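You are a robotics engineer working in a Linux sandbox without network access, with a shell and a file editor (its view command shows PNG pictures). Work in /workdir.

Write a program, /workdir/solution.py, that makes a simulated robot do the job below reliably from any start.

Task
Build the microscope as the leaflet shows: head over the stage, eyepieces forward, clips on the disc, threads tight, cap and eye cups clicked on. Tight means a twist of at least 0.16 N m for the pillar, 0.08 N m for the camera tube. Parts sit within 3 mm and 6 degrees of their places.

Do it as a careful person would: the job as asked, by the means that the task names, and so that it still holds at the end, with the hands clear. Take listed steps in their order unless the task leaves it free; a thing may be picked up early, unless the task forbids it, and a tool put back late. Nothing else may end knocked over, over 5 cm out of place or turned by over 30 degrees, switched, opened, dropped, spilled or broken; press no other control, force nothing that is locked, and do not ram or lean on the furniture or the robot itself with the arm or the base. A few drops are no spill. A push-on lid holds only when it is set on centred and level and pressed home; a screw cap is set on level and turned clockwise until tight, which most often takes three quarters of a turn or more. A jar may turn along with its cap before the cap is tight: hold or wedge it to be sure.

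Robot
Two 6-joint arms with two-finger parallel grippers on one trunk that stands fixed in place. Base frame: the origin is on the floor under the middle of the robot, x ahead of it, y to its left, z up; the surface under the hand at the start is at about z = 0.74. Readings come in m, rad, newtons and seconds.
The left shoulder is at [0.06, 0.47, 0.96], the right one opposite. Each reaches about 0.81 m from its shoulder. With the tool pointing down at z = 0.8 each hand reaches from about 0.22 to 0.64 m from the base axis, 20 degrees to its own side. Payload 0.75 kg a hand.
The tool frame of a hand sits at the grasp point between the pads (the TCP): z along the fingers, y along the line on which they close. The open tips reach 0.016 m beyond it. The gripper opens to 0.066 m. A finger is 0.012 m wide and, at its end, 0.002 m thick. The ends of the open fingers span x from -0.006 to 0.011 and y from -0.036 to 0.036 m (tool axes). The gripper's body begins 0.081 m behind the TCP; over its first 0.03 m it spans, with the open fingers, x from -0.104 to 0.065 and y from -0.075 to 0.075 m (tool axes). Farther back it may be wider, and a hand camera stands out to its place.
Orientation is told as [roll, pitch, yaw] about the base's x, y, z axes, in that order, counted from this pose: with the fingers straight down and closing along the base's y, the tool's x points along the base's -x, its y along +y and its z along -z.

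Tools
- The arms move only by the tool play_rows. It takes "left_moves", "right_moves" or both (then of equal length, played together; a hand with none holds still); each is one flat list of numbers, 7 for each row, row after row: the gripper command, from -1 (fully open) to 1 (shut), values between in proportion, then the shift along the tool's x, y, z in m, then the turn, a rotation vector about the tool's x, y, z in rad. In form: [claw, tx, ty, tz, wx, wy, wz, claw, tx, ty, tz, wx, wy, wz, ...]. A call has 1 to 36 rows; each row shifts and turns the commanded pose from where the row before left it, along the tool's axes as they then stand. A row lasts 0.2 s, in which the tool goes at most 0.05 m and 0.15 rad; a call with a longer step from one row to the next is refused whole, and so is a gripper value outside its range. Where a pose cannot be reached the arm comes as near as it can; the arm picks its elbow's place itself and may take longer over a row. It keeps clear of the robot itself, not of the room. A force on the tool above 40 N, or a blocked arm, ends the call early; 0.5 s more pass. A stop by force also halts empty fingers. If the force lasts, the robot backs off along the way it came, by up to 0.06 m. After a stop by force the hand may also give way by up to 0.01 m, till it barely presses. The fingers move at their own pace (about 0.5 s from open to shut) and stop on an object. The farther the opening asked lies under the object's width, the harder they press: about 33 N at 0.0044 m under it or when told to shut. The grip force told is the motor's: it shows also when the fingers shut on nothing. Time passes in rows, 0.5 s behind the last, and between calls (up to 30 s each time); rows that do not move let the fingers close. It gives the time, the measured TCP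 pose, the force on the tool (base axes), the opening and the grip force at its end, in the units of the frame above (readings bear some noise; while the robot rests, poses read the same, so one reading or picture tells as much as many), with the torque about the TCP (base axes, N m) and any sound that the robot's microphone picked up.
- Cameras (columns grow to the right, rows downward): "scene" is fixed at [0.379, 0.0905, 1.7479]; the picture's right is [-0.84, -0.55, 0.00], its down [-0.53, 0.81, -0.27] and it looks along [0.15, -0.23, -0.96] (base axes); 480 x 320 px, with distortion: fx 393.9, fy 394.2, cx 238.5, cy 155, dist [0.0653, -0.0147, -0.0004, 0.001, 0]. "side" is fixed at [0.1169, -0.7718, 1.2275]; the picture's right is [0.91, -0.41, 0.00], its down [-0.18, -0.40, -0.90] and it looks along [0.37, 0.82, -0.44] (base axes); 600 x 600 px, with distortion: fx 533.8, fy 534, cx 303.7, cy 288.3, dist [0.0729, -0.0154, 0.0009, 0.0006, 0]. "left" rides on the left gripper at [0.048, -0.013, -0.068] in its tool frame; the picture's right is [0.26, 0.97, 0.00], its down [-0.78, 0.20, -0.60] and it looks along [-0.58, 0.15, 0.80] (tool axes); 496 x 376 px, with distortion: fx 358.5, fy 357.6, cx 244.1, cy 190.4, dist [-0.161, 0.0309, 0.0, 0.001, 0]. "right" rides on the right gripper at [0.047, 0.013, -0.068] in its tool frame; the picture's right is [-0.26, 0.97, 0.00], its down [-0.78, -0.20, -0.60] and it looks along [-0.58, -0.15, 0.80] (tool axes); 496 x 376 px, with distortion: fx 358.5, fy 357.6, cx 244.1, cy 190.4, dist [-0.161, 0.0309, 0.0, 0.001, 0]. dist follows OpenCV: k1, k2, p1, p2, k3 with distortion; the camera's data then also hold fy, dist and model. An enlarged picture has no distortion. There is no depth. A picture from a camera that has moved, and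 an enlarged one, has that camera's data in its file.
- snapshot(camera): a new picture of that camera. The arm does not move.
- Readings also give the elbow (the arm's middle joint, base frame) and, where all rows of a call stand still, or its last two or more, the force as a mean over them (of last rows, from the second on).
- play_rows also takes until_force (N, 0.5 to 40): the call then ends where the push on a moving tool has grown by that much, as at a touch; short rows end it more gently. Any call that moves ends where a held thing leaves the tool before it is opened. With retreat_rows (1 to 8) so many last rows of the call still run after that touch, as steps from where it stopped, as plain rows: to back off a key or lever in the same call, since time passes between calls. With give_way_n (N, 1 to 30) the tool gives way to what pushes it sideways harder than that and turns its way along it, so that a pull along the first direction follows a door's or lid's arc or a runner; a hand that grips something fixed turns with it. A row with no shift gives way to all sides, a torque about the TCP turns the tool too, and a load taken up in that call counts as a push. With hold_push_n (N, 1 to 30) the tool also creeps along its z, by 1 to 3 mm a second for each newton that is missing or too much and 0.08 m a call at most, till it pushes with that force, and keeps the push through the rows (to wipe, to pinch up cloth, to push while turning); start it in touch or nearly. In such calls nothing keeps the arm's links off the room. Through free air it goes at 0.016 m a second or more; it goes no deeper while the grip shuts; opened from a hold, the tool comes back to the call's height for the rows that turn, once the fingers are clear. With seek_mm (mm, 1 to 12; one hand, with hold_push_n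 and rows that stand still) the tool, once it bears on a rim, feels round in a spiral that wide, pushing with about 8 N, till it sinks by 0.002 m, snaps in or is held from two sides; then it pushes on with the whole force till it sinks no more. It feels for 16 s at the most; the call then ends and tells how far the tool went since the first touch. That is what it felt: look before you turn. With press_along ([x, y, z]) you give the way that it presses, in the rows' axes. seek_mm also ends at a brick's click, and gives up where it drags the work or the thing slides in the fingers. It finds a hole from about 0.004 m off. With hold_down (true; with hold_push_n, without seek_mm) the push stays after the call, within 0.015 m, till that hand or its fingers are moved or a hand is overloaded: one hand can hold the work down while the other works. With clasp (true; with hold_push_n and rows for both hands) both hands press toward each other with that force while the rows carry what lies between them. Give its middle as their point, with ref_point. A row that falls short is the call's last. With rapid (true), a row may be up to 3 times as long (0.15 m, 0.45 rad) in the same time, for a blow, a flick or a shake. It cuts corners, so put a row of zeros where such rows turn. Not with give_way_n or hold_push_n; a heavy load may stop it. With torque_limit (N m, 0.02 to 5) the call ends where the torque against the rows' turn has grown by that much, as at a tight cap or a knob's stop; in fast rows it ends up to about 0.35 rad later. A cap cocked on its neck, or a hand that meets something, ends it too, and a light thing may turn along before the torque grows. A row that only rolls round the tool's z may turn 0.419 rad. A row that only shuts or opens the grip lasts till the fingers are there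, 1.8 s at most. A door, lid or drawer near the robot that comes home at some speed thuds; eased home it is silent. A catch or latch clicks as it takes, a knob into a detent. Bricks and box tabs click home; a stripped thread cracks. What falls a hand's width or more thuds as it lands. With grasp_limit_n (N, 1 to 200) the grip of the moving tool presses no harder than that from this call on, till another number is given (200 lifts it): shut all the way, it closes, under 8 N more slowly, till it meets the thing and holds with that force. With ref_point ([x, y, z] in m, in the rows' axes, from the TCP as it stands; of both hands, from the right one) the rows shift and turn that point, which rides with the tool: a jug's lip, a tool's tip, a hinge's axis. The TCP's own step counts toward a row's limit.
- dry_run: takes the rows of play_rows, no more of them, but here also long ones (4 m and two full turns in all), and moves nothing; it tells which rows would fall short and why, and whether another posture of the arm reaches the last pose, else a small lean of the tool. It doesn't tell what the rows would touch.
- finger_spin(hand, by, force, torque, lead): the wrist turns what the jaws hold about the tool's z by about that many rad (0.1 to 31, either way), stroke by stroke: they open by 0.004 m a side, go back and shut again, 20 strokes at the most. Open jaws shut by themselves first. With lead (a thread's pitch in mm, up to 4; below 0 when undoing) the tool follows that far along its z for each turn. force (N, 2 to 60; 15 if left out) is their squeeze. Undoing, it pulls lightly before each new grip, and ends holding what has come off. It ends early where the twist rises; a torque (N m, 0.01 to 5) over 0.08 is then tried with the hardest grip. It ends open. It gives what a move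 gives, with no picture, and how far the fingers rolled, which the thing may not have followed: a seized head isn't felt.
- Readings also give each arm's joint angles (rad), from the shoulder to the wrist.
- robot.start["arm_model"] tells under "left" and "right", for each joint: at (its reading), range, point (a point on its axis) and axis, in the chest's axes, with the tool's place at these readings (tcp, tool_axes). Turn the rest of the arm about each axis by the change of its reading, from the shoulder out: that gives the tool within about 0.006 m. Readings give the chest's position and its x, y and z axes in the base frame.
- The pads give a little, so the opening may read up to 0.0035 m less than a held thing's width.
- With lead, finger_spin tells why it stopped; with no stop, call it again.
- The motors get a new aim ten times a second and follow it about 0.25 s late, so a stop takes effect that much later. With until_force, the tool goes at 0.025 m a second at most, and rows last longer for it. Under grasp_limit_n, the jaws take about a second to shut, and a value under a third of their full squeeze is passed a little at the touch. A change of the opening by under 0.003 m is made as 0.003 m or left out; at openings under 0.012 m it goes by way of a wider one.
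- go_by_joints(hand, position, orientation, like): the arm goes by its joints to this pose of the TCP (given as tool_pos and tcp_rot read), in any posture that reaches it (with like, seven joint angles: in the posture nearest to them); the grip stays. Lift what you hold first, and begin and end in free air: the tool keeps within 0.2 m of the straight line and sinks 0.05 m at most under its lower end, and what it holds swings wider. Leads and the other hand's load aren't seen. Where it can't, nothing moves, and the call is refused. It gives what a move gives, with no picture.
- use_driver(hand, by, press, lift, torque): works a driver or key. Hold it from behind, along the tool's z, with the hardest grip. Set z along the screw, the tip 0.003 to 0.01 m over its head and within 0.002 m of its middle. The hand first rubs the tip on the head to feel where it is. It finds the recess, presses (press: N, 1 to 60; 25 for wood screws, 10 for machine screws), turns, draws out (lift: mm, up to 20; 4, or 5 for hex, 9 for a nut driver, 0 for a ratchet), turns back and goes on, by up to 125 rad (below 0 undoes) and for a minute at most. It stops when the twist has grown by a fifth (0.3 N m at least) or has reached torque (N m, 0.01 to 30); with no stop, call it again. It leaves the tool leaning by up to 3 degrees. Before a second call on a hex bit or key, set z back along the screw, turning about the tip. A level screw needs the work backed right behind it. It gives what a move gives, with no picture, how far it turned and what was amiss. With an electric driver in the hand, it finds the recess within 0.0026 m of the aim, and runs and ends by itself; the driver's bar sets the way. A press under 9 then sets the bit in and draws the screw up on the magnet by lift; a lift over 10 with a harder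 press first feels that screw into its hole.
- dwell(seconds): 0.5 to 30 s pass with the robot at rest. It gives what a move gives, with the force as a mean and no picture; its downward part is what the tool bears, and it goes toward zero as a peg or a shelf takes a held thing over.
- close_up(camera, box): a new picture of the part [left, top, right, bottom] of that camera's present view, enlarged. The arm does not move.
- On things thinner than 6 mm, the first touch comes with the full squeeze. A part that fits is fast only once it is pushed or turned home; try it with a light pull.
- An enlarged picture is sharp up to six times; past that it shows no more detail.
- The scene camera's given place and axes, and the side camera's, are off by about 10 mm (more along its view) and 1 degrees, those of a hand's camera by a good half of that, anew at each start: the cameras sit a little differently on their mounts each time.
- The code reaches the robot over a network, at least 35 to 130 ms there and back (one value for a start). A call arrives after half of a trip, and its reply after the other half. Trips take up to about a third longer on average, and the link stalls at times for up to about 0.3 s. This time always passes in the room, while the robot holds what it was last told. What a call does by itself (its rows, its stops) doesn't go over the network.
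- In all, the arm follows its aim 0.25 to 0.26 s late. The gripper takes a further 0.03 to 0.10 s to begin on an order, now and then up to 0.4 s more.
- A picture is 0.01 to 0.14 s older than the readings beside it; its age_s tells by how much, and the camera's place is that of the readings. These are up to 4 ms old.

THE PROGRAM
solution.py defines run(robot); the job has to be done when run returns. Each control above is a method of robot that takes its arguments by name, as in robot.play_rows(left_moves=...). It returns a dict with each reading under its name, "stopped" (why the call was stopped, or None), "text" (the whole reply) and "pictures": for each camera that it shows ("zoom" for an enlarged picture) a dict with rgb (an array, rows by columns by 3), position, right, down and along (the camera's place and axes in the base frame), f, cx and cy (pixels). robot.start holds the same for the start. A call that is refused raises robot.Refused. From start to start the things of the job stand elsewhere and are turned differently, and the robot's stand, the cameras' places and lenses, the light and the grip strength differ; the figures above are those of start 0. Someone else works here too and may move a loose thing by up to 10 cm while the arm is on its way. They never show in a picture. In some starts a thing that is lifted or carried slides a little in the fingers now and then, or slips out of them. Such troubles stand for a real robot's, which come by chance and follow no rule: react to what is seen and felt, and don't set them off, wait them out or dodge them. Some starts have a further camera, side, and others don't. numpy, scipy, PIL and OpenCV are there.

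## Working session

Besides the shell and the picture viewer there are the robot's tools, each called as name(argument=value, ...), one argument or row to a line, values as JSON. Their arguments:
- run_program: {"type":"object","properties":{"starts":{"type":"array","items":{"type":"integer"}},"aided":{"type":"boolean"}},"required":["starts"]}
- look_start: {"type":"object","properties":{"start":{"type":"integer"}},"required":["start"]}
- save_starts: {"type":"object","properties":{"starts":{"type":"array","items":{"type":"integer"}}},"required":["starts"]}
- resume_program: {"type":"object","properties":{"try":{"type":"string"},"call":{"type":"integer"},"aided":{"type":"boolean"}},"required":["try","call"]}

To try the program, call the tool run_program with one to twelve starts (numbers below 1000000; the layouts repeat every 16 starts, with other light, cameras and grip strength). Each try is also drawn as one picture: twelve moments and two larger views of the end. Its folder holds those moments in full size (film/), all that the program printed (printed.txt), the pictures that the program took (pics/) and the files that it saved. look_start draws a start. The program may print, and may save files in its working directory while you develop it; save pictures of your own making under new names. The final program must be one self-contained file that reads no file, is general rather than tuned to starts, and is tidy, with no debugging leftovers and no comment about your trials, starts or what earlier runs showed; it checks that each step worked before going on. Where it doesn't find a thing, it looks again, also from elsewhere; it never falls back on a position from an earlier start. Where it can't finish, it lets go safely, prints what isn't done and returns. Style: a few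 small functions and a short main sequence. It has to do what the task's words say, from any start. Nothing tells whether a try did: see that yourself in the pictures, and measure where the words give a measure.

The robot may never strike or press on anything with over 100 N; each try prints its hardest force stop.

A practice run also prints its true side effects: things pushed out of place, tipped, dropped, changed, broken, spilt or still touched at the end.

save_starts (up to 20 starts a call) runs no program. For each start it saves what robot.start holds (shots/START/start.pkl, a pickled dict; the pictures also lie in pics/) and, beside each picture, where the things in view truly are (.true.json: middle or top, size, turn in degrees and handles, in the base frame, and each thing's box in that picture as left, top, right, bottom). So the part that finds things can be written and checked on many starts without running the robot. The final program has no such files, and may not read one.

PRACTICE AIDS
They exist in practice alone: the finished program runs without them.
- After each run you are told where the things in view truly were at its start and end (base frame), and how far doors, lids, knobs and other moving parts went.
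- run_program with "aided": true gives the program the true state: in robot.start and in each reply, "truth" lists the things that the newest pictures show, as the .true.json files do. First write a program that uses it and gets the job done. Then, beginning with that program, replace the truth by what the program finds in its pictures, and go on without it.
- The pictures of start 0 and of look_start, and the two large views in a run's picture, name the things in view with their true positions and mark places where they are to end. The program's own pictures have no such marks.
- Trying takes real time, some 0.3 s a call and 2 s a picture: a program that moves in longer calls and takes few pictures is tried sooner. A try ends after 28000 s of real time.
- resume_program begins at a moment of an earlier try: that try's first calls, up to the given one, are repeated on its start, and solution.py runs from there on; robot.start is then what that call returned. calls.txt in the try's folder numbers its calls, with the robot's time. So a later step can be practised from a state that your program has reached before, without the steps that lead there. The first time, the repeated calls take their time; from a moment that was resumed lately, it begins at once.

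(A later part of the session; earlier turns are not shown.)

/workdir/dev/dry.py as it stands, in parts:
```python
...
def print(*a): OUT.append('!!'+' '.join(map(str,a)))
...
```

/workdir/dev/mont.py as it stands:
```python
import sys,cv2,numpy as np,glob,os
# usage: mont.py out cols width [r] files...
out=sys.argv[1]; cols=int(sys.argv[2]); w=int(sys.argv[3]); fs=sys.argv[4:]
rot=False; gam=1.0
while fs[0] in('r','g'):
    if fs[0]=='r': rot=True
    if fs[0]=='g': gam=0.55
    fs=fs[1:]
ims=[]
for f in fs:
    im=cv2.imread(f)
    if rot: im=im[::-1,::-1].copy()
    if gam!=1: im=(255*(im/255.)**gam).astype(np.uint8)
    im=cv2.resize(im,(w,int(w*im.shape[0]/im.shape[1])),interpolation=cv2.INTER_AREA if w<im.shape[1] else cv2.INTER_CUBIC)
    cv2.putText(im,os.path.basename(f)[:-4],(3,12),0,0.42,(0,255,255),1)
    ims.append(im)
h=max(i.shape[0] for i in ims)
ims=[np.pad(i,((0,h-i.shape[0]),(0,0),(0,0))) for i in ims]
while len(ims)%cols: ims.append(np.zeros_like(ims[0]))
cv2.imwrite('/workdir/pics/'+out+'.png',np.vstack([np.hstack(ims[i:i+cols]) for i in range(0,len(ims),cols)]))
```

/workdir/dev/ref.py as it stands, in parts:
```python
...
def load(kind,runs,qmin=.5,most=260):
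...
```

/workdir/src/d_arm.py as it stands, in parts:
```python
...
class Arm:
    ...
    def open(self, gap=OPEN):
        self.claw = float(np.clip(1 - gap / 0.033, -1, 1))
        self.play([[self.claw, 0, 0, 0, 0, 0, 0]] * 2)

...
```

View /workdir/pics/m.png

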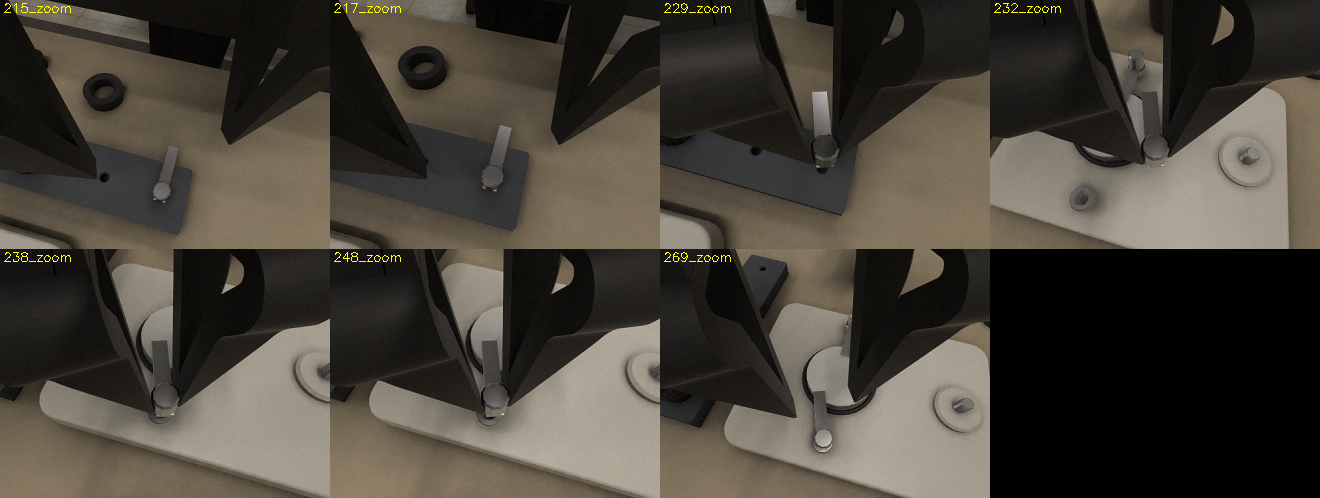

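```bash
cd /workdir && cat src/c_vision.py; grep -n '"clip"' -A4 src/b_shapes.py; cat dev/m14.py; cat dev/hook.py | head -120
```

```text
# ---------------------------------------------------------------- fitting shapes to pictures

class View:
    """An undistorted picture and the pose of its camera."""

    def __init__(self, picture):
        axes = np.array([picture["right"], picture["down"], picture["along"]]).T
        self.T = frame(picture["position"], Rotation.from_matrix(axes).as_matrix())
        self.f, self.centre, self.rgb = picture["f"], np.array([picture["cx"], picture["cy"]]), picture["rgb"]
        self.size = np.array(self.rgb.shape[1::-1])

    @cached_property
    def image(self):
        return cv2.GaussianBlur(np.sqrt(self.rgb.astype(np.float32) + 6) * 16, (0, 0), 0.7)

    @cached_property
    def slopes(self):
        grey = cv2.GaussianBlur(self.image, (0, 0), 1.0).mean(2)
        g = np.stack([cv2.Sobel(grey, -1, 1, 0), cv2.Sobel(grey, -1, 0, 1)], -1) / 8
        return g / (np.linalg.norm(g, axis=2, keepdims=True) + 2)

    def pixels(self, X):
        return self.centre + self.f * X[..., :2] / np.maximum(X[..., 2:], 1e-4)


def first_hit(X, scene):
    """Depth and tone of the nearest face on the rays through the camera-frame points X."""
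    u = X[:, :2] / X[:, 2:]
    depth, tone = np.full(len(X), 9.0), np.full(len(X), -1.0)
    for mesh, T in scene:
        V, n = put(mesh.v, T), mesh.n @ T[:3, :3].T
        d = (n * V[mesh.f[:, 0]]).sum(1)
        facing = (d < 0) & (V[mesh.f, 2].min(1) > 0.004)
        if not facing.any():
            continue
        quad = (V[:, :2] / np.maximum(V[:, 2:], 1e-4))[mesh.f[facing]]
        low, high = quad.min(1), quad.max(1)
        near = np.flatnonzero(((u >= low.min(0)) & (u <= high.max(0))).all(1))
        x, y = u[near, :1], u[near, 1:]
        i, j = np.nonzero((x >= low[:, 0]) & (x <= high[:, 0]) & (y >= low[:, 1]) & (y <= high[:, 1]))
        a = quad[j] - u[near[i], None]
        b = np.roll(a, -1, 1)
        inside = (a[..., 0] * b[..., 1] - a[..., 1] * b[..., 0] <= 1e-14).all(1)
        i, j = near[i[inside]], np.flatnonzero(facing)[j[inside]]
        z = d[j] / ((n[j, :2] * u[i]).sum(1) + n[j, 2])
        np.minimum.at(depth, i, z)
        tone[i[z <= depth[i]]] = mesh.tone[j[z <= depth[i]]]
    return depth, tone


def normals(view, P, D, T):
    uv = view.pixels(put(P, T))
    d = view.pixels(put(P + 1e-4 * D, T)) - uv
    return uv, d[:, ::-1] * [-1, 1] / (np.linalg.norm(d, axis=1, keepdims=True) + 1e-12)


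def outline(view, mesh, T, others, count=400):
    """Visible edge points of a mesh: their places and directions in it, the sign of the step in brightness, and how plainly they should show."""
    V = put(mesh.v, T)
    a, b = (((mesh.n @ T[:3, :3].T) * V[mesh.f[:, 0]]).sum(1) < 0)[mesh.side].T
    uv = view.pixels(V[mesh.e])
    k = np.flatnonzero(((a != b) | (a & b & mesh.crease)) & (V[mesh.e, 2].min(1) > 0.01)
                       & ((uv.max(1) > 0) & (uv.min(1) < view.size)).all(1))
    if not len(k):
        return np.zeros((0, 3)), np.zeros((0, 3)), np.zeros(0), np.zeros(0)
    run = np.cumsum(np.linalg.norm(uv[k, 1] - uv[k, 0], axis=1))
    s = np.arange(0.5, run[-1], np.clip(run[-1] / count / 2, 2.5, 8))
    i = np.searchsorted(run, s)
    start, end = mesh.v[mesh.e[k[i]]].transpose(1, 0, 2)
    P = end + (start - end) * ((run[i] - s) / np.diff(np.r_[0, run])[i])[:, None]
    D = (end - start) / np.linalg.norm(end - start, axis=1, keepdims=True)
    uv, n = normals(view, P, D, T)
    seen = ((uv > 3) & (uv < view.size - 4)).all(1)
    P, D, n, crease = P[seen], D[seen], n[seen], mesh.crease[k[i]][seen]
    X = put(P, T)
    step = 0.6 * np.c_[n, np.zeros(len(n))] * X[:, 2:] / view.f
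    z, tone = (a.reshape(2, -1) for a in first_hit(np.r_[X - step, X + step], [(mesh, T), *others]))
    z = z - X[:, 2]
    keep = (z.max(0) > -0.0006) & (z.min(0) > -0.004) & (
        (tone[0] != tone[1]) | (abs(z[0] - z[1]) > 0.002) | crease & (abs(z).max(0) < 0.002))
    tone = np.where(tone < 0, 0.5, tone)
    sign = np.sign(tone[1] - tone[0]) * (abs(tone[1] - tone[0]) > 0.3) * (tone.min(0) < 0.2)
    return P[keep], D[keep], sign[keep], np.where(tone.max(0) <= BLACK, 0.3, 1)[keep]


def nearest_edges(view, uv, n, sign, reach):
    """The offset along each normal to the best picture edge nearby, and that edge's weight; light bleeds into what is black."""
    s = np.arange(-np.ceil(reach) - 1, np.ceil(reach) + 1.01, 0.5)
    lines = [uv[:, None] + s[:, None] * n[:, None] + side * n[:, None, ::-1] * [-1, 1] for side in (-1.5, 0, 1.5)]
    values = sum(cv2.remap(view.image, m.astype(np.float32), None, cv2.INTER_LINEAR, borderMode=cv2.BORDER_REPLICATE) for m in lines) / 3
    s, g = s[1:-1], values[:, 2:] - values[:, :-2]
    e = np.linalg.norm(g, axis=2) / 1.73 * (g.sum(2) * sign[:, None] >= 0)
    true = e * (values[:, 1:-1].mean(2) / 160) ** (1.5 * abs(sign[:, None]))
    mid = true[:, 1:-1]
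    score = ((mid >= true[:, :-2]) & (mid > true[:, 2:])) * np.sqrt(e[:, 1:-1]) * np.exp(-0.5 * (s[1:-1] / (0.6 * reach)) ** 2)
    i, j = np.arange(len(e)), score.argmax(1) + 1
    a, b, c = true[i, j - 1], true[i, j], true[i, j + 1]
    offset = np.clip(s[j] + 0.25 * (a - c) / np.minimum(a - 2 * b + c, -1e-6), -reach - 1, reach + 1)
    return offset, (score.max(1) > 0) * e[i, j] ** 2 / (e[i, j] ** 2 + 16)


def fit(view, mesh, T, prior, spread, others=(), reaches=(8, 6, 4, 3, 2, 2, 1.5, 1.5)):
    """Refines a camera-frame pose on the picture's edges; also gives the share of the outline that is found."""
    stiffness = 1 / np.array(spread) ** 2
    for count, reach in enumerate(reaches):
        if count % 2 == 0:
            P, D, sign, plain = outline(view, mesh, T, others)
        if len(P) < 12:
            return T, 0.0
        uv, n = normals(view, P, D, T)
        offset, strength = nearest_edges(view, uv, n, sign, reach)
        X = put(P, T)
        g = (np.c_[n, -(n * X[:, :2]).sum(1) / X[:, 2]] * view.f / X[:, 2:]) @ T[:3, :3]
        A, d = np.c_[g, np.cross(P, g)], np.zeros(6)
        pull = stiffness * twist(np.eye(4), inv(T) @ prior)
        for _ in range(5):
            w = 0.3 * strength / (1 + ((offset - A @ d) / (0.3 * reach)) ** 2) ** 2
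            d = np.linalg.solve(A.T @ (A * w[:, None]) + np.diag(stiffness), A.T @ (w * offset) + pull)
        T = moved(T, d)
    return T, float(np.average(strength * np.exp(-(offset - A @ d) ** 2 / 2), weights=plain))


def slide(view, mesh, T, span, others=(), give=None):
    """Slides the outline over the picture by up to span pixels; gives the best overlay's pose and score.

    The camera is taken to have turned; with give, the thing to have shifted, by so much more easily along each of its axes."""
    P, D, sign, _ = outline(view, mesh, T, others, 150)
    if len(P) < 12:
        return T, 0.0
    uv, n = normals(view, P, D, T)
    slopes, total = np.pad(view.slopes, ((span, span), (span, span), (0, 0))), 0
    for (u, v), normal, s in zip(np.rint(uv).astype(int), n.astype(np.float32), sign):
        c = slopes[v:v + 2 * span + 1, u:u + 2 * span + 1] @ normal
        c = np.maximum(c * float(s), 0) * 1.26 if s else abs(c)
        total = total + c * c * c
    step = np.array(np.unravel_index(total.argmax(), total.shape))[::-1] - span
    a = put(P, T).mean(0)
    b = np.r_[a[:2] / a[2] + step / view.f, 1]
    if give is None:
        return frame(R=rot(np.cross(a, b) / np.linalg.norm(a) / np.linalg.norm(b))) @ T, total.max() / len(uv)
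    across = np.c_[np.eye(2), -b[:2]]
    return T @ frame(np.linalg.pinv(across @ (T[:3, :3] * give)) @ across @ -a * give), total.max() / len(uv)


def search(view, mesh, starts, spread, others, span):
    """The best of the fits that begin at these poses or up to span (m) beside them; the first pose is the likeliest."""
    found, give = [], np.array(spread[:3]) + 0.15 * max(spread[:3])
    for start in starts:
        pixels = int(np.clip(view.f * span / np.linalg.norm(put(mesh.middle, start)), 4, 60))
        for T in (start, slide(view, mesh, start, pixels, others, give)[0]):
            T, quality = fit(view, mesh, T, start, spread, others, (6, 5, 4, 3, 2, 2, 1.5, 1.5))
            found.append((quality - 0.04 * (start is not starts[0]) - 2 * np.linalg.norm((T - start)[:3, 3]), T, quality))
    return max(found, key=lambda option: option[0])[1:]
114:    "clip": Mesh(lathe(rod(2.5, 0, 8), STEEL, n=16), lathe(rod(6.5, 9, 21.7, 1), STEEL, n=24), slab(-4, 38, 4.5, 8, 9, 0.2, STEEL)),
115-    "pillar": Mesh(lathe([(0, 0), *((14, z) for z in np.linspace(0, 84.7, 4)), *((11, z) for z in np.linspace(84.7, 168, 6)),
116-                          (9.1, 171), (5.8, 171), (5.8, 177.3), (5.2, 178), (0, 178)], STEEL)),
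117-    "collar": Mesh(lathe(ring(11.5, 19, 0, 14, 1.2), BLACK)),
118-    "arm": Mesh(slab(-20.1, 20.1, 20.1, 0, 52, 5.5, WHITE), lathe(rod(12.1, 52, 52.1), GREY, n=32),
import builtins
def print(*a): log("PRINT",*a); builtins.print(*a)
def log(*a):
    if DEV.log is None: DEV.log=open('log.txt','w')
    builtins.print('[%d %.0fs]'%(DEV.calls,DEV.clock),*a,file=DEV.log,flush=True)
_overview=overview
def overview(room):
    v=_overview(room); cv2.imwrite('o%04d.jpg'%DEV.calls,v.rgb[:,:,::-1],[1,95]); v.id=-1; v.owner=id(v); v.fits={}
    pickle.dump(dict(T=v.T,f=v.f,c=v.centre,err=room.scene_error,truth=DEV.truth,things=[(t.kind,t.T,t.match,t.parent and room.things.index(t.parent)) for t in room.things]),open('o%04d.pkl'%DEV.calls,'wb')); return v
_find=find
def find(view,thing,*a):
    T=thing.T.copy(); m=thing.match; r=_find(view,thing,*a)
    if T[0,3]>0: log('HUNT',thing.kind,'was %.2f'%m,r,mm(T[:3,3]),tw(twist(T,thing.T)))
    return r
_offset=offset
def offset(room,arm,step):
    m=_offset(room,arm,step); log('OFFSET',step.kind,tw(m)); return m
_close=close_on
def close_on(arm,thing,grip):
    if grip.force==200 and DEV.step is not None and DEV.step.twists: log(' stroke',len(DEV.step.twists),'%.2f'%DEV.step.twists[-1])
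    return _close(arm,thing,grip)
_stroke=stroke
def stroke(room,thing,arms):
    arm,g,run=r=_stroke(room,thing,arms); log(' turn',thing.kind,arm.name,np.degrees(run[::len(run)-1]).round(),np.degrees(np.arccos(-g[2,2])).round(),'^'*int(g[2,0]>0)); return r
WANT=dict(disc=[(-28,0,22)],clip=[(-28,56,23),(-28,-56,23)],pillar=[(72,0,27)],collar=[(72,0,112)],arm=[(72,0,126)],cap=[(72,0,198)],head=[(-28,0,98)],tube=[(-12.7,0,189)],camera=[(-12.7,0,215)],
   eyepiece=[(-73,30,212),(-73,-30,212)],cup=[(-84,30,231),(-84,-30,231)])
def verdict(room,kinds):
    tr=truth(room) if DEV.truth else []; B=next((true_pose(t)[1] for t in tr if NAME[t['name']]=='base'),None); s=''
    for t in tr if B is not None else []:
        k,T=true_pose(t)
        if k in kinds and k in WANT:
            if k in('eyepiece','cup'): T[:3,3]=t['centre']
            U=inv(B)@T; e=min((1000*U[:3,3]-w for w in WANT[k]),key=np.linalg.norm); y=np.degrees(turn_of(U[:3,:3])[2])
            s+=' %s(%.0f %.0f %.0f'%(k[:3],*e)+(' y%.0f'%(y if k!='clip' else abs(y)-90) if k not in ROUND else '')+(' t%d'%t['tilt'] if t['tilt']>2 else '')+')'
    return s.replace('-0 ','0 ').replace('-0)','0)')
_persist=persist
def persist(room,name,action,subject):
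    log('==== STEP',name); DEV.step=subject if isinstance(subject,Step) else None; DEV.room=room
    _persist(room,name,action,subject)
    if DEV.step: log('TRUE',verdict(room,[subject.kind]+['head']*room.one('head').fitted),'twists',np.round(subject.twists[-4:],2))
    else: log('errors',np.degrees(subject.errors[:9]),mm(subject.errors[9:12]),tw(subject.errors[12:]),'dz',mm(room.scene_error))
    checkpoint(room,name.replace(' ','_'))
def main(robot):
    global CAMS
    CAMS=[c for c in CAMS if BLOB or c in robot.start['pictures']]; DEV.step=None
    if not BLOB: _run(robot)
    else:
        room=restore(robot,BLOB); robot.start=dict(robot.start,pictures=robot.snapshot(camera='scene')['pictures'])
        try:
          for step in leaflet(room):
            if sum(t.kind==step.kind for t in step.target.riders)<1+step.name.startswith('right') and not(step.kind=='cup' and step.target.riders):
                persist(room,step.name,carry_out,step)
        except Trouble as e: print(e)
        wind_up(room)
    print('FINAL',verdict(DEV.room,WANT))


# ---- dev hooks
import re,pickle,time,base64,zlib
_run=run
np.set_printoptions(precision=2,suppress=True,linewidth=200)
NAME={'microscope base':'base','stage disc':'disc','stage clip':'clip','stop collar':'collar','focus arm':'arm','microscope head':'head','eyepiece':'eyepiece','microscope camera':'camera','pillar':'pillar','pillar cap':'cap','eye cup':'cup','camera tube':'tube','eyepiece rest':'rest'}
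def true_pose(t):
    k=NAME[t['name']]; yaw=np.radians(t['yaw']+(0 if k=='clip' else 90)); R=rot([0,0,yaw])
    off={'clip':-0.0155,'arm':0.056,'head':0.0114}.get(k,0)
    p=np.array(t['centre'])+R@[off,0,0]; p[2]=t['foot_top_z'][0]
    return k,frame(p,R)
def true_things(truth):
    B=[true_pose(t) for t in truth if t['name'] in NAME]
    for k,T in list(B):
        if k in('camera','pillar'): U=T.copy(); U[2,3]=0.74; B.append(({'camera':'cradle','pillar':'foot'}[k],U))
    return [Thing(k,T) for k,T in B]
class DEV: save=False; calls=0; n=0; fits=[]; log=None; clock=0; truth=None
def log(*a):
    if DEV.log is None: DEV.log=open('log.txt','w')
    print('[%d %.0fs]'%(DEV.calls,DEV.clock),*a,file=DEV.log,flush=True)
def mm(d): return np.round(np.array(d)*1000,1)
def tw(d): return np.round(np.array(d)*[1e3,1e3,1e3,57.3,57.3,57.3],1)
class Spy:
    Refused=None
    def __init__(s,r): s.r=r; s.start=r.start; s.Refused=r.Refused
    def __getattr__(s,k):
        f=getattr(s.r,k)
        def g(**kw):
            r=f(**kw); DEV.calls+=1; DEV.clock=r.get('clock',DEV.clock)
            if r.get('truth'): DEV.truth=r['truth']
            if r['stopped']: log('STOPPED',k,r['stopped'])
            for l in r['text'].split('\n'):
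                if not re.match(r'(clock|(left|right)_[a-z_ ]+|chest [a-z]+):|.*joints allow|stops so far|stopped in',l) and k in('play_rows','dwell','finger_spin'): log('TEXT',l[:200])
            return r
        return g
def draw(view,scene,others=(),k=1,gam=0.6):
    im=cv2.resize((255*(view.rgb[:,:,::-1]/255.)**gam).astype(np.uint8),None,fx=k,fy=k,interpolation=cv2.INTER_CUBIC)
    for i,(m,T) in enumerate(scene):
        P=outline(view,m,T,[*scene,*others],500)[0]
        for u,v in (view.pixels(put(P,T))+0.5)*k-0.5:
            u,v=int(round(u)),int(round(v)); im[v:v+k,u:u+k]=[(0,0,255),(0,255,0),(255,0,255),(255,255,0)][i%4]
    return im
def kind_of(m): return next((k for k,v in SHAPES.items() if v is m),None) or next((k for k,v in SHAPES.items() if v.v.shape==m.v.shape and (v.tone==m.tone).all()),'fingers')
_fit=fit
cv2.setNumThreads(1)
def fit(view,mesh,T,prior,spread,others=(),reaches=(8,6,4,3,2,2,1.5,1.5)):
    U,q=_fit(view,mesh,T,prior,spread,others,reaches)
    if not hasattr(view,'id') or view.owner!=id(view):
        view.id=DEV.n; DEV.n+=1; view.owner=id(view); view.fits={}; view.call=DEV.calls; DEV.fits.append(view)
        while len(DEV.fits)>3: flush(DEV.fits.pop(0))
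    k=kind_of(mesh); view.fits[k]=(mesh,U,q,others,prior,spread)
    return U,q
_search=search
def search(view,mesh,starts,spread,others,span):
    old=getattr(view,'best',{}).get(kind_of(mesh)); T,q=_search(view,mesh,starts,spread,others,span)
    new=(mesh,T,q,others,starts[0],spread); view.best=getattr(view,'best',{})
    view.fits[kind_of(mesh)]=view.best[kind_of(mesh)]=new if old is None or q>old[2]+.08 else old
    return T,q
def flush(v):
    if not DEV.save: return
    im=draw(v,[f[:2] for f in v.fits.values()],list(v.fits.values())[0][3])
    cv2.putText(im,'%d c%d '%(v.id,v.call)+' '.join('%s %.2f'%(k,f[2]) for k,f in v.fits.items()),(60,12),0,0.45,(0,255,255),1)
    cv2.imwrite('v%03d.jpg'%v.id,im,[1,92])
    with open('views.pkl','ab') as o: pickle.dump(dict(id=v.id,call=v.call,rgb=cv2.imencode('.png',v.rgb)[1],T=v.T,f=v.f,c=v.centre,fits={k:(f[1],f[2],[(kind_of(m),T,m.v if kind_of(m)=='fingers' else None) for m,T in f[3]],f[4],f[5]) for k,f in v.fits.items()}),o)
def dump():
    while DEV.fits: flush(DEV.fits.pop(0))
def checkpoint(room,name):
    idx=lambda t:None if t is None else room.things.index(t)
    st=dict(calls=DEV.calls,edges=(room.right_edge,room.left_edge,room.scene_error),things=[(t.kind,t.T,idx(t.parent),{k:v for k,v in t.__dict__.items() if k not in('kind','T','mesh','parent','riders')}) for t in room.things],
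        arms=[({k:v for k,v in a.__dict__.items() if k not in('robot','held','reply','last_view')},idx(a.held)) for a in room.arms])
    pickle.dump(st,open('cp_%s.pkl'%name,'wb')); log('CHECKPOINT',name,'call',DEV.calls)
def restore(robot,blob):
    st=pickle.loads(zlib.decompress(base64.b64decode(blob))); room=Room.__new__(Room); room.robot=robot; room.settled=None; DEV.calls=st['calls']; room.right_edge,room.left_edge,room.scene_error=(*st['edges'],0)[:3]
    room.things=[Thing(k,T) for k,T,p,d in st['things']]
    for t,(k,T,p,d) in zip(room.things,st['things']):
        t.__dict__.update(d); t.match=t.match if t.match<9 else 0.
        if p is not None: t.join(room.things[p])
    room.arms=[]
    for d,h in st['arms']:
        a=Arm.__new__(Arm); a.__dict__.update(d); a.robot=robot; a.reply=dict(clock=0,stopped=None); a.last_view=View(dict(right=[1,0,0],down=[0,1,0],along=[0,0,1],position=[0,0,0],f=310,cx=247.5,cy=187,rgb=np.zeros((375,496,3),np.uint8))); a.held=None if h is None else room.things[h]; room.arms.append(a)
    return room
def truth(room):
    "fresh truth from the scene and side cameras"
    out={}
    for c in('scene','side'):
        if c in CAMS:
            for t in room.robot.snapshot(camera=c).get('truth',[]):
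                if t['name'] in NAME: out.setdefault(next((k for k in out if k[0]==NAME[t['name']] and np.linalg.norm(np.subtract(k[1],t['centre']))<.004),(NAME[t['name']],tuple(t['centre']))),t)
    return list(out.values())
CAMS=('scene','side')
def run(robot):
    robot=Spy(robot); DEV.save=True
    try: main(robot)
    except Exception as e:
        import traceback; log('CRASH',traceback.format_exc()); print('CRASH',repr(e))
    finally: dump()
_plan=plan
def way_text(way,*Ts):
    g=way.grasp; qs=[way.arm.joints(T@g) for T in Ts]
    return '%s%d%s h%d '%(way.arm.name[0].upper(),round(np.degrees(np.arccos(-g[2,2]))),'^' if g[2,0]>.01 else '',np.degrees(np.arctan2(g[1,2],g[0,2])) if g[2,2]>-.999 else 999)+' '.join(str(np.degrees(q).round().astype(int)) for q in qs)
def plan(room,thing,goal):
    t=time.process_time(); way,st=_plan(room,thing,goal)
    log('plan',thing.kind,'direct' if st is goal else 'SPOT',way_text(way,thing.T,st.rate(way)[1]),'cost %.1f cpu %.1f'%(st.rate(way)[0],time.process_time()-t))
    return way,st
_look_for=look_for
def look_for(room,view,thing):
    t=time.process_time(); log('LOOKFOR',thing.kind,mm(thing.T[:3,3])); _look_for(room,view,thing); log('LOOKED',thing.kind,'LOST' if thing.lost else '',mm(put(thing.mesh.middle,thing.T)),'axis',thing.T[:3,2],'cpu %.0f'%(time.process_time()-t),true_of(room,thing))
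def true_of(room,thing):
    c=[t for t in (truth(room) if DEV.truth else []) if NAME[t['name']]==thing.kind]
    if not c: return ''
    t=min(c,key=lambda t:np.linalg.norm(t['centre']-put(thing.mesh.middle,thing.T))); return 'TRUE %s tilt %d'%(mm(t['centre']),t['tilt'])
_make_out=make_out
def make_out(room,thing):
    T=thing.T; DEV.quiet=True
    try: q,U=_make_out(room,thing)
    finally: DEV.quiet=False
    log(' make_out',mm(put(thing.mesh.middle,T)),T[:3,2],'-> q%.2f'%q,mm(put(thing.mesh.middle,U)),U[:3,2]); return q,U
DEV.quiet=False
```

View /workdir/runs/055_start63/film.png

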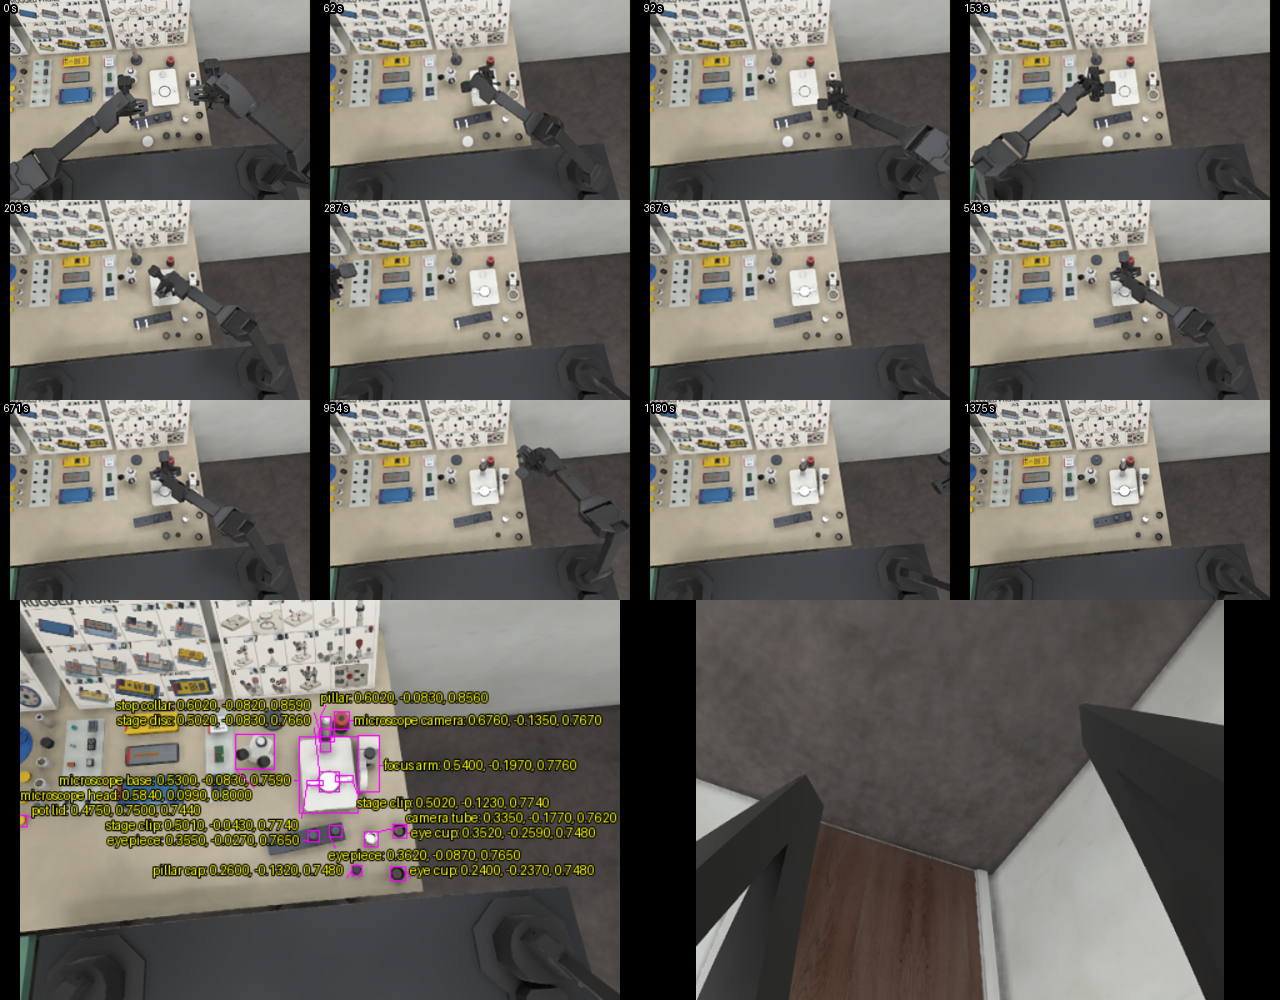

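View /workdir/runs/055_start65/film.png

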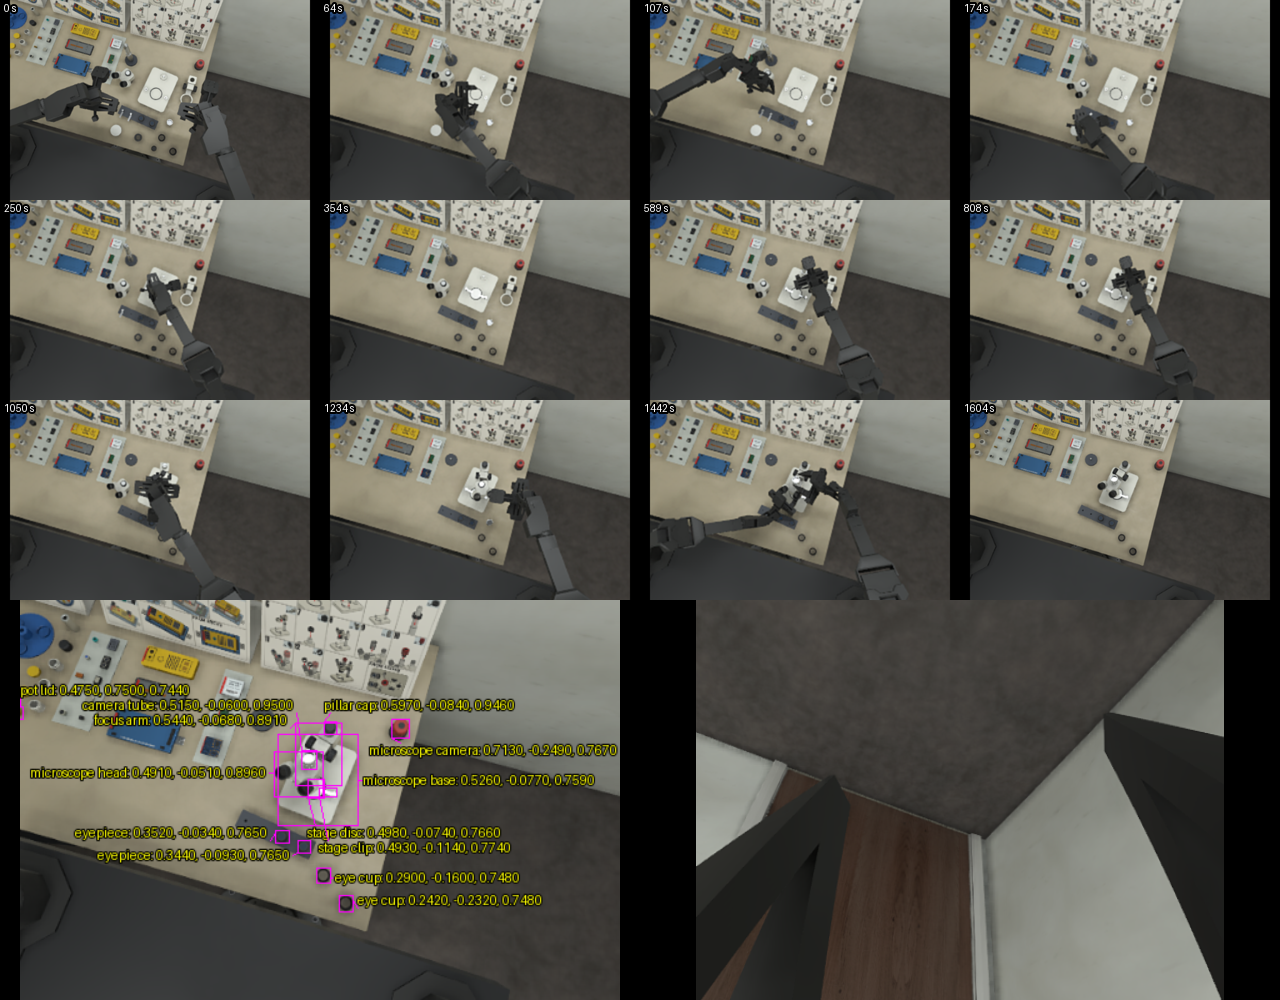

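```bash
cd /workdir && cat > dev/hp.py <<'E'
# hp.py run from to [cols width most] : hand pictures in a range of picture numbers
import sys,glob,json,os,subprocess,numpy as np
run=sys.argv[1]; a,b=int(sys.argv[2]),int(sys.argv[3]); cols,w,most=(sys.argv[4:]+['6','220','36'][len(sys.argv[4:]):])
num=lambda f:int(os.path.basename(f).split('_')[0])
fs=[f for f in sorted(glob.glob(run+'/pics/*_zoom.json'),key=num) if a<=num(f)<=b and json.load(open(f))['position'][2]<1.5]
print(len(fs),[num(f) for f in fs])
if len(fs)>int(most): fs=fs[-int(most):]
subprocess.run(['python','dev/mont.py','m',cols,w,'r','g',*[f[:-4]+'png' for f in fs]])
E
ls runs/055_start65/pics | sort -n | tail -3; python dev/hp.py runs/055_start65 950 2000 6 220 30; tail -60 runs/055_start65/calls.txt | awk '{printf "%s:%s:%s ", $1,$2,substr($4,1,4)}'
```

```text
1126_zoom.png
1132_zoom.json
1132_zoom.png
28 [951, 956, 971, 977, 979, 992, 995, 1010, 1016, 1022, 1028, 1034, 1040, 1047, 1053, 1059, 1065, 1071, 1077, 1083, 1089, 1095, 1102, 1108, 1114, 1120, 1126, 1132]
1030:1502.0:play 1031:1504.3:play 1032:1505.5:play 1033:1507.1:play 1034:1507.1:clos 1035:1509.3:play 1036:1511.2:play 1037:1513.7:play 1038:1514.8:play 1039:1516.4:play 1040:1516.5:clos 1041:1518.6:play 1042:1520.5:play 1043:1522.9:play 1044:1524.0:play 1045:1525.6:play 1046:1525.7:clos 1047:1527.8:play 1048:1529.8:play 1049:1532.1:play 1050:1533.3:play 1051:1534.8:play 1052:1534.9:clos 1053:1537.0:play 1054:1539.0:play 1055:1541.4:play 1056:1542.6:play 1057:1544.2:play 1058:1544.3:clos 1059:1546.4:play 1060:1548.4:play 1061:1550.8:play 1062:1552.0:play 1063:1553.5:play 1064:1553.6:clos 1065:1555.7:play 1066:1557.7:play 1067:1560.0:play 1068:1561.2:play 1069:1562.7:play 1070:1562.8:clos 1071:1564.9:play 1072:1566.9:play 1073:1569.7:play 1074:1571.0:play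 1075:1572.6:play 1076:1572.6:clos 1077:1574.3:play 1078:1576.3:play 1079:1577.4:play 1080:1579.4:play 1081:1580.5:play 1082:1582.7:play 1083:1590.6:play 1084:1591.3:play 1085:1592.1:go_b 1086:1593.7:play 1087:1601.9:play 1088:1603.6:play 1089:1604.4:go_b 
```

View /workdir/pics/m.png

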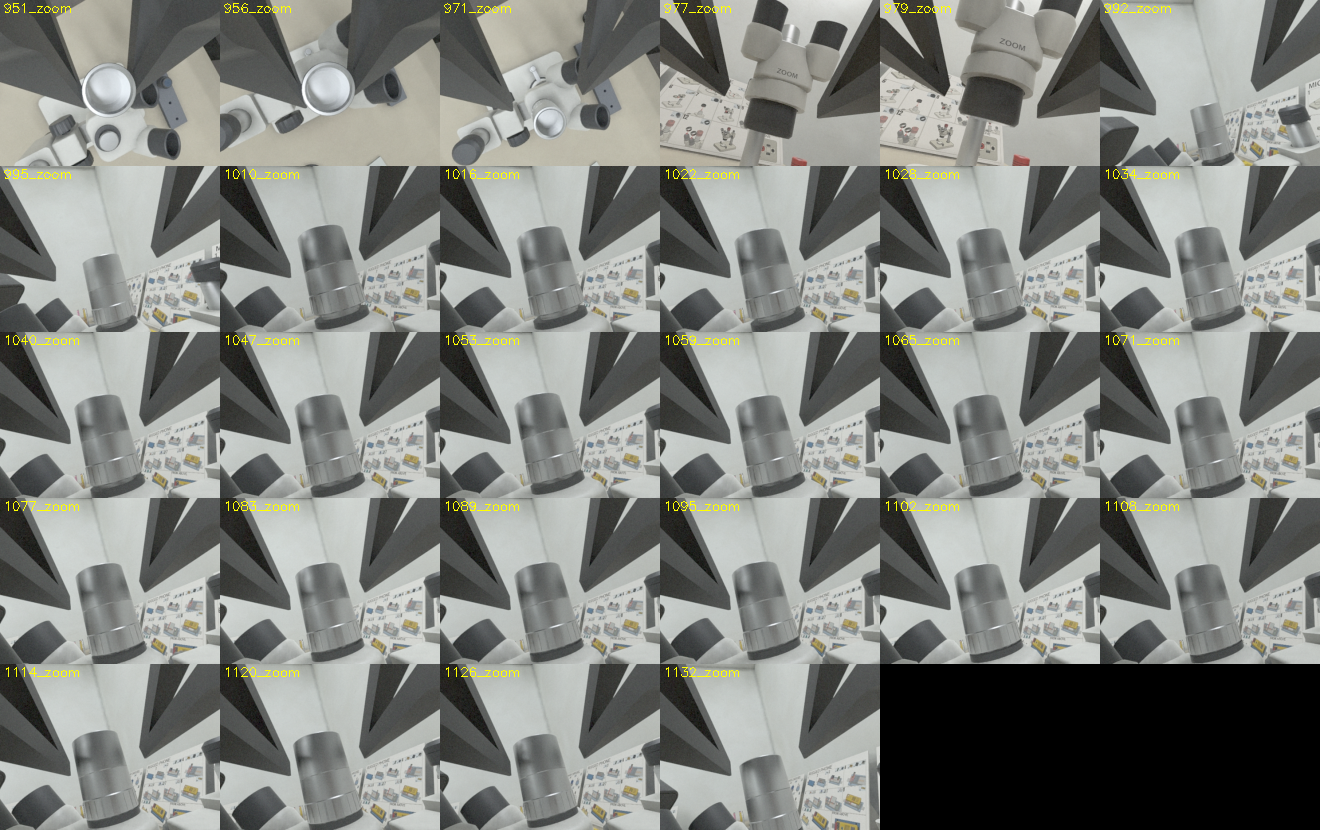

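```bash
cd /workdir && cat dev/dry.py; cat dev/cp.py; ls dev; ls shots | head -30; sed -n 118,140p src/b_shapes.py
```

```text
# kinematic dry run of the whole job with perfect sensing: python dev/dry.py layouts...
exec(open('/workdir/dev/cover.py').read().split("def setup")[0])
import builtins
OUT=[]
def log(*a): pass
def print(*a): OUT.append('!!'+' '.join(map(str,a)))
def setup(n):
    room=Room(Fake(n)); tr={}; room.robot.Refused=KeyError
    for f in glob.glob('/workdir/shots/%d/pics/*.true.json'%n):
        j=json.load(open(f)); j=j if isinstance(j,list) else j.get('things',j.get('truth'))
        for t in j:
            if t['name'] in NAME: tr[(t['name'],tuple(t['centre']))]=t
    room.things=true_things(tr.values())
    if not room.all('rest'):
        e=sorted(room.all('eyepiece')+room.all('clip'),key=lambda t:t.T[1,3]); d=(e[-1].T-e[0].T)[:3,3]; room.things.append(Thing('rest',yawed((*e[0].T[:2,3],.74),np.arctan2(-d[0],d[1]))@frame((0,.079,0))))
    room.things=[t for t in room.things if t.kind not in('eyepiece','clip')]
    for k,p,h in HOLDERS['rest']: room.things.append(Thing(k,room.one('rest').T@yawed(p,h))); room.things[-1].join(room.one('rest'))
    room.one('pillar').join(room.one('foot')); room.one('camera').join(room.one('cradle'))
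    room.left_edge=max(.18,room.one('head').T[1,3]+.055); room.right_edge=min(t.T[1,3] for t in room.things)
    for a in room.arms: a.q=room.home(a); a.reading=a.aim=a.pose(); a.reply=dict(clock=n,stopped=None)
    return room
def setq(s,q):
    if q is None: raise Trouble('dry: out of reach')
    s.q=q; s.reading=s.aim=s.pose(); s.reply['clock']+=1
def follow(s,path,**k):
    if s.held is not None and MASS.get(s.held.kind,0)>.2:
        lean=max(np.degrees(np.arccos(min(1,(s.pose(q)@s.hold)[2,2]))) for q in path); ov=max([s.overload(b,s.held) for a,b in zip([s.q]+path,path) if b[1]<a[1]-1e-4]+[-9])
        if lean>12: OUT.append('lean%d'%lean)
        if ov>.45: OUT.append('raise%.2f'%ov)
    setq(s,path[-1]); return True
Arm.follow=follow
def feed(s,goal,point=None,short=0,pace=0): setq(s,s.joints(shifted(goal,-short*s.course[0]))); return short*s.course[0]
def drive(s,d,depth,force,goal=None,shakes=0):
    if force>=25: s.sounds+=1; return 0
    depth=min(depth,.002) if force==2 else depth-.001
    setq(s,s.joints(shifted(s.pose(),d*depth))); return depth
Arm.feed,Arm.drive,Arm.jump=feed,drive,lambda s,q:setq(s,q)
def _open(s,gap=OPEN): s.gap=gap
Arm.open=_open
Arm.shut=lambda s,force:None
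def close_on(arm,thing,grip):
    arm.gap=grip.width; DEV.k=getattr(DEV,'k',0)+1 if grip.force==200 else 0; arm.torque=np.array([0,0,1.*(DEV.k>15)]); arm.force=np.zeros(3)
def look(s): v=copy.copy(s.last_view); v.T=s.pose()@s.mount; return v
Arm.look=look
def locate(*a,**k): return 1
def check_hold(*a,**k): return 1
def offset(room,arm,step):
    if step.kind!='head': step.thing.T=step.place()
    return np.zeros(6)
_th=turn_head
def turn_head(room,arm,a,b): OUT.append('turn(%d,%d)'%(np.degrees(a),np.degrees(b))); _th(room,arm,a,b)
def review(room): return None
def find_all(room,t): pass
def plan(room,thing,goal):
    way,st=_plan(room,thing,goal); a=way.arm; qs=a.joints(thing.T@way.grasp),a.joints(st.rate(way)[1]@way.grasp)
    OUT.append(way_text(way).split()[0]+('f' if abs(qs[0][3])>1.8 else '')+('F' if abs(qs[1][3])>1.8 else '')+('(%.1f)'%st.rate(way)[0] if st is goal else '>')
      +('[ov %.1f %.1f]'%tuple(a.overload(q,thing) for q in qs) if max(a.overload(q,thing) for q in qs)>0 else '')+('@%d,%d'%tuple(1000*put(PADS,way.grasp)[[0,2]]+.5) if len(GRIPS[thing.kind].points)>1 else ''))
    return way,st
_haul=haul
def haul(room,arm,*a):
    T=arm.pose(); _haul(room,arm,*a); OUT.append('DRAG'*len(a)); OUT.append('haul%d/t%d(%.0f)'%(1e3*np.linalg.norm((arm.pose()-T)[:3,3]),np.degrees(np.arccos(-T[2,2])),1e3*room.clearance(arm,arm.q,load=put(arm.held.mesh.coarse,arm.hold)[arm.held.mesh.coarse[:,2]>.02])))
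def dry(n,only=None):
    room=setup(n); t0=time.time()
    for step in leaflet(room):
        OUT.append('| '+step.kind[:3]); DEV.k=0
        if only is None or step.kind in only:
            try: persist(room,step.name,carry_out,step); continue
            except Trouble as e: OUT.append('FAILED')
        for a in room.arms: a.held=None; a.gap=OPEN; setq(a,room.home(a))
        t=step.thing or next(t for t in room.all(step.kind) if not t.fitted); t.move_to(step.place()); t.join(step.target)
        if step.kind=='head': room.one('arm').move_to(room.one('pillar').T@frame((0,0,.099)))
        if OUT[-1]!='FAILED': OUT.pop()
    builtins.print(n,' '.join(OUT),'%.0fs'%(time.time()-t0),flush=True); OUT.clear()
if __name__=='__main__':
    only=[a for a in sys.argv[1:] if not a.isdigit()] or None
    for n in sys.argv[1:]:
        if n.isdigit(): dry(int(n),only)
# load a checkpoint offline: exec(open('dev/cp.py').read()); room=cp('runs/..../cp_x.pkl')
exec(open('/workdir/dev/cover.py').read().split("def setup")[0])
import builtins
print=builtins.print
def log(*a): builtins.print(*a)
def cp(f):
    r=Fake(0); r.Refused=KeyError
    return restore(r,base64.b64encode(zlib.compress(open(f,'rb').read())))
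def views(r):
    out={}
    for d in records(glob.glob('/workdir/runs/%s*'%r)[0]+'/views.pkl'):
        T=d['T']; v=View(dict(position=T[:3,3],right=T[:3,0],down=T[:3,1],along=T[:3,2],f=d['f'],cx=d['c'][0],cy=d['c'][1],rgb=cv2.imdecode(d['rgb'],1))); v.saved=d['fits']; v.call=d['call']; out[d['id']]=v
    return out
def others_of(f): return [(fingers(2*abs(v[:,1]).min()) if k=='fingers' else SHAPES[k],T) for k,T,v in f[2]]
def records(f):
    f=open(f,'rb')
    while True:
        try: d=pickle.load(f)
        except EOFError: return
        yield from d if isinstance(d,list) else [d]
def load_view(f):
    d=pickle.load(open(f[:-4]+'.pkl','rb')); T=d['T']
    return View(dict(position=T[:3,3],right=T[:3,0],down=T[:3,1],along=T[:3,2],f=d['f'],cx=d['c'][0],cy=d['c'][1],rgb=cv2.imread(f)[:,:,::-1].copy())),d
ba.py
ba1.py
ba2.py
ba3.py
cover.py
cp.py
crop.py
draw.py
drv.py
dry.py
dry.sh
ed.py
err.pkl
err1.py
err2.py
ev.sh
expB.py
expC.py
expD.py
expE.py
expF.py
fall.py
fing.py
fric.py
geo.py
holds.py
hook.py
hp.py
kin.py
lagplot.py
lg.sh
lib.py
m1.py
m10.py
m11.py
m12.py
m13.py
m14.py
m15.py
m2.py
m3.py
m4.py
m5.py
m6.py
m7.py
m8.py
m9.py
mg.py
mh.py
mk.sh
mo.py
mont.py
moves.py
off.py
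params.json
plot.py
ref.py
ru.py
sets.pkl
sets2.pkl
sv.py
t.py
tr.py
truth.py
util.py
vis.py
zoom.py
0
1
10
11
12
13
14
15
2
3
4
5
6
7
8
9
    "arm": Mesh(slab(-20.1, 20.1, 20.1, 0, 52, 5.5, WHITE), lathe(rod(12.1, 52, 52.1), GREY, n=32),
                slab(-54, -20, 17.1, 0, 46, 2.7, WHITE, 0, 2.5), slab(-71, -53, 14, 0, 17.5, 1, WHITE),
                lathe(ring(25.5, 32, 0, 17.8, 2), WHITE, at(-100.2)),
                *[lathe(rod(15.7, 22, 36, 1.5), BLACK, at(-36.1, 0, 26, (90 * s, 0, 0)), 24) for s in (1, -1)]),
    "cap": Mesh(lathe(rod(13, 0, 16, 3), BLACK)),
    "head": Mesh(lathe([(0, 0), (23.3, 0), (24.8, 1.5), (24.8, 46), (0, 46)], BLACK), slab(-32.4, 33.3, 28.9, 46, 88, 12, WHITE, 2.7, 2.7),
                 lathe(rod(14.9, 88, 91.1), BLACK, at(15.3), 32), lathe(rod(10.6, 91.1, 99.1, 1), STEEL, at(15.3), 32),
                 *[lathe(ring(11.9, 15, -22, 0, 1.2, 0.5), BLACK, ocular(s), 32) for s in (1, -1)],
                 *[lathe([(0, -54), (17.7, -54), (18, -26.4), (15, -22), (0, -22)], [WHITE] * 3 + [GREY] * 2, ocular(s), 32) for s in (1, -1)]),
    "tube": Mesh(lathe([(0, 20), (11.2, 20), (11.2, 0), (15.1, 0), (15.1, 9), (15.1, 42.7), (14.6, 44), (13.2, 44), (12, 42.7), (12, 22), (0, 22)],
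                       [KNURLED] * 4 + [STEEL] * 7)),
    "camera": Mesh(lathe([(0, 0), (11.5, 0), (11.5, 18), (20, 18), (20, 48), (18, 50), (9, 50), (0, 50)], [BLACK] * 2 + [RED] * 4 + [BLACK] * 2)),
    "eyepiece": Mesh(lathe([(0, 0), (11.5, 0), (11.5, 19), (14.9, 19), (14.9, 35), (12, 35), (12, 42), (11, 43), (9, 43), (0, 43)],
                           [STEEL] * 2 + [BLACK] * 6 + [GREY] * 2)),
    "cup": Mesh(lathe([(12.4, 0), (16.2, 0), (16.2, 7.5), (18.2, 9.3), (18.2, 16.9), (15.9, 16.9), (13.5, 14.6), (13.5, 9.1), (12.4, 9.1)], BLACK)),
    "rest": Mesh(slab(-24, 24, 104, 0, 16, 3.5, GREY)),
    "cradle": Mesh(lathe(ring(12, 24, 0, 19.5), GREY)),
    "foot": Mesh(lathe(rod(34, 0, 7.5), GREY)),
}
```

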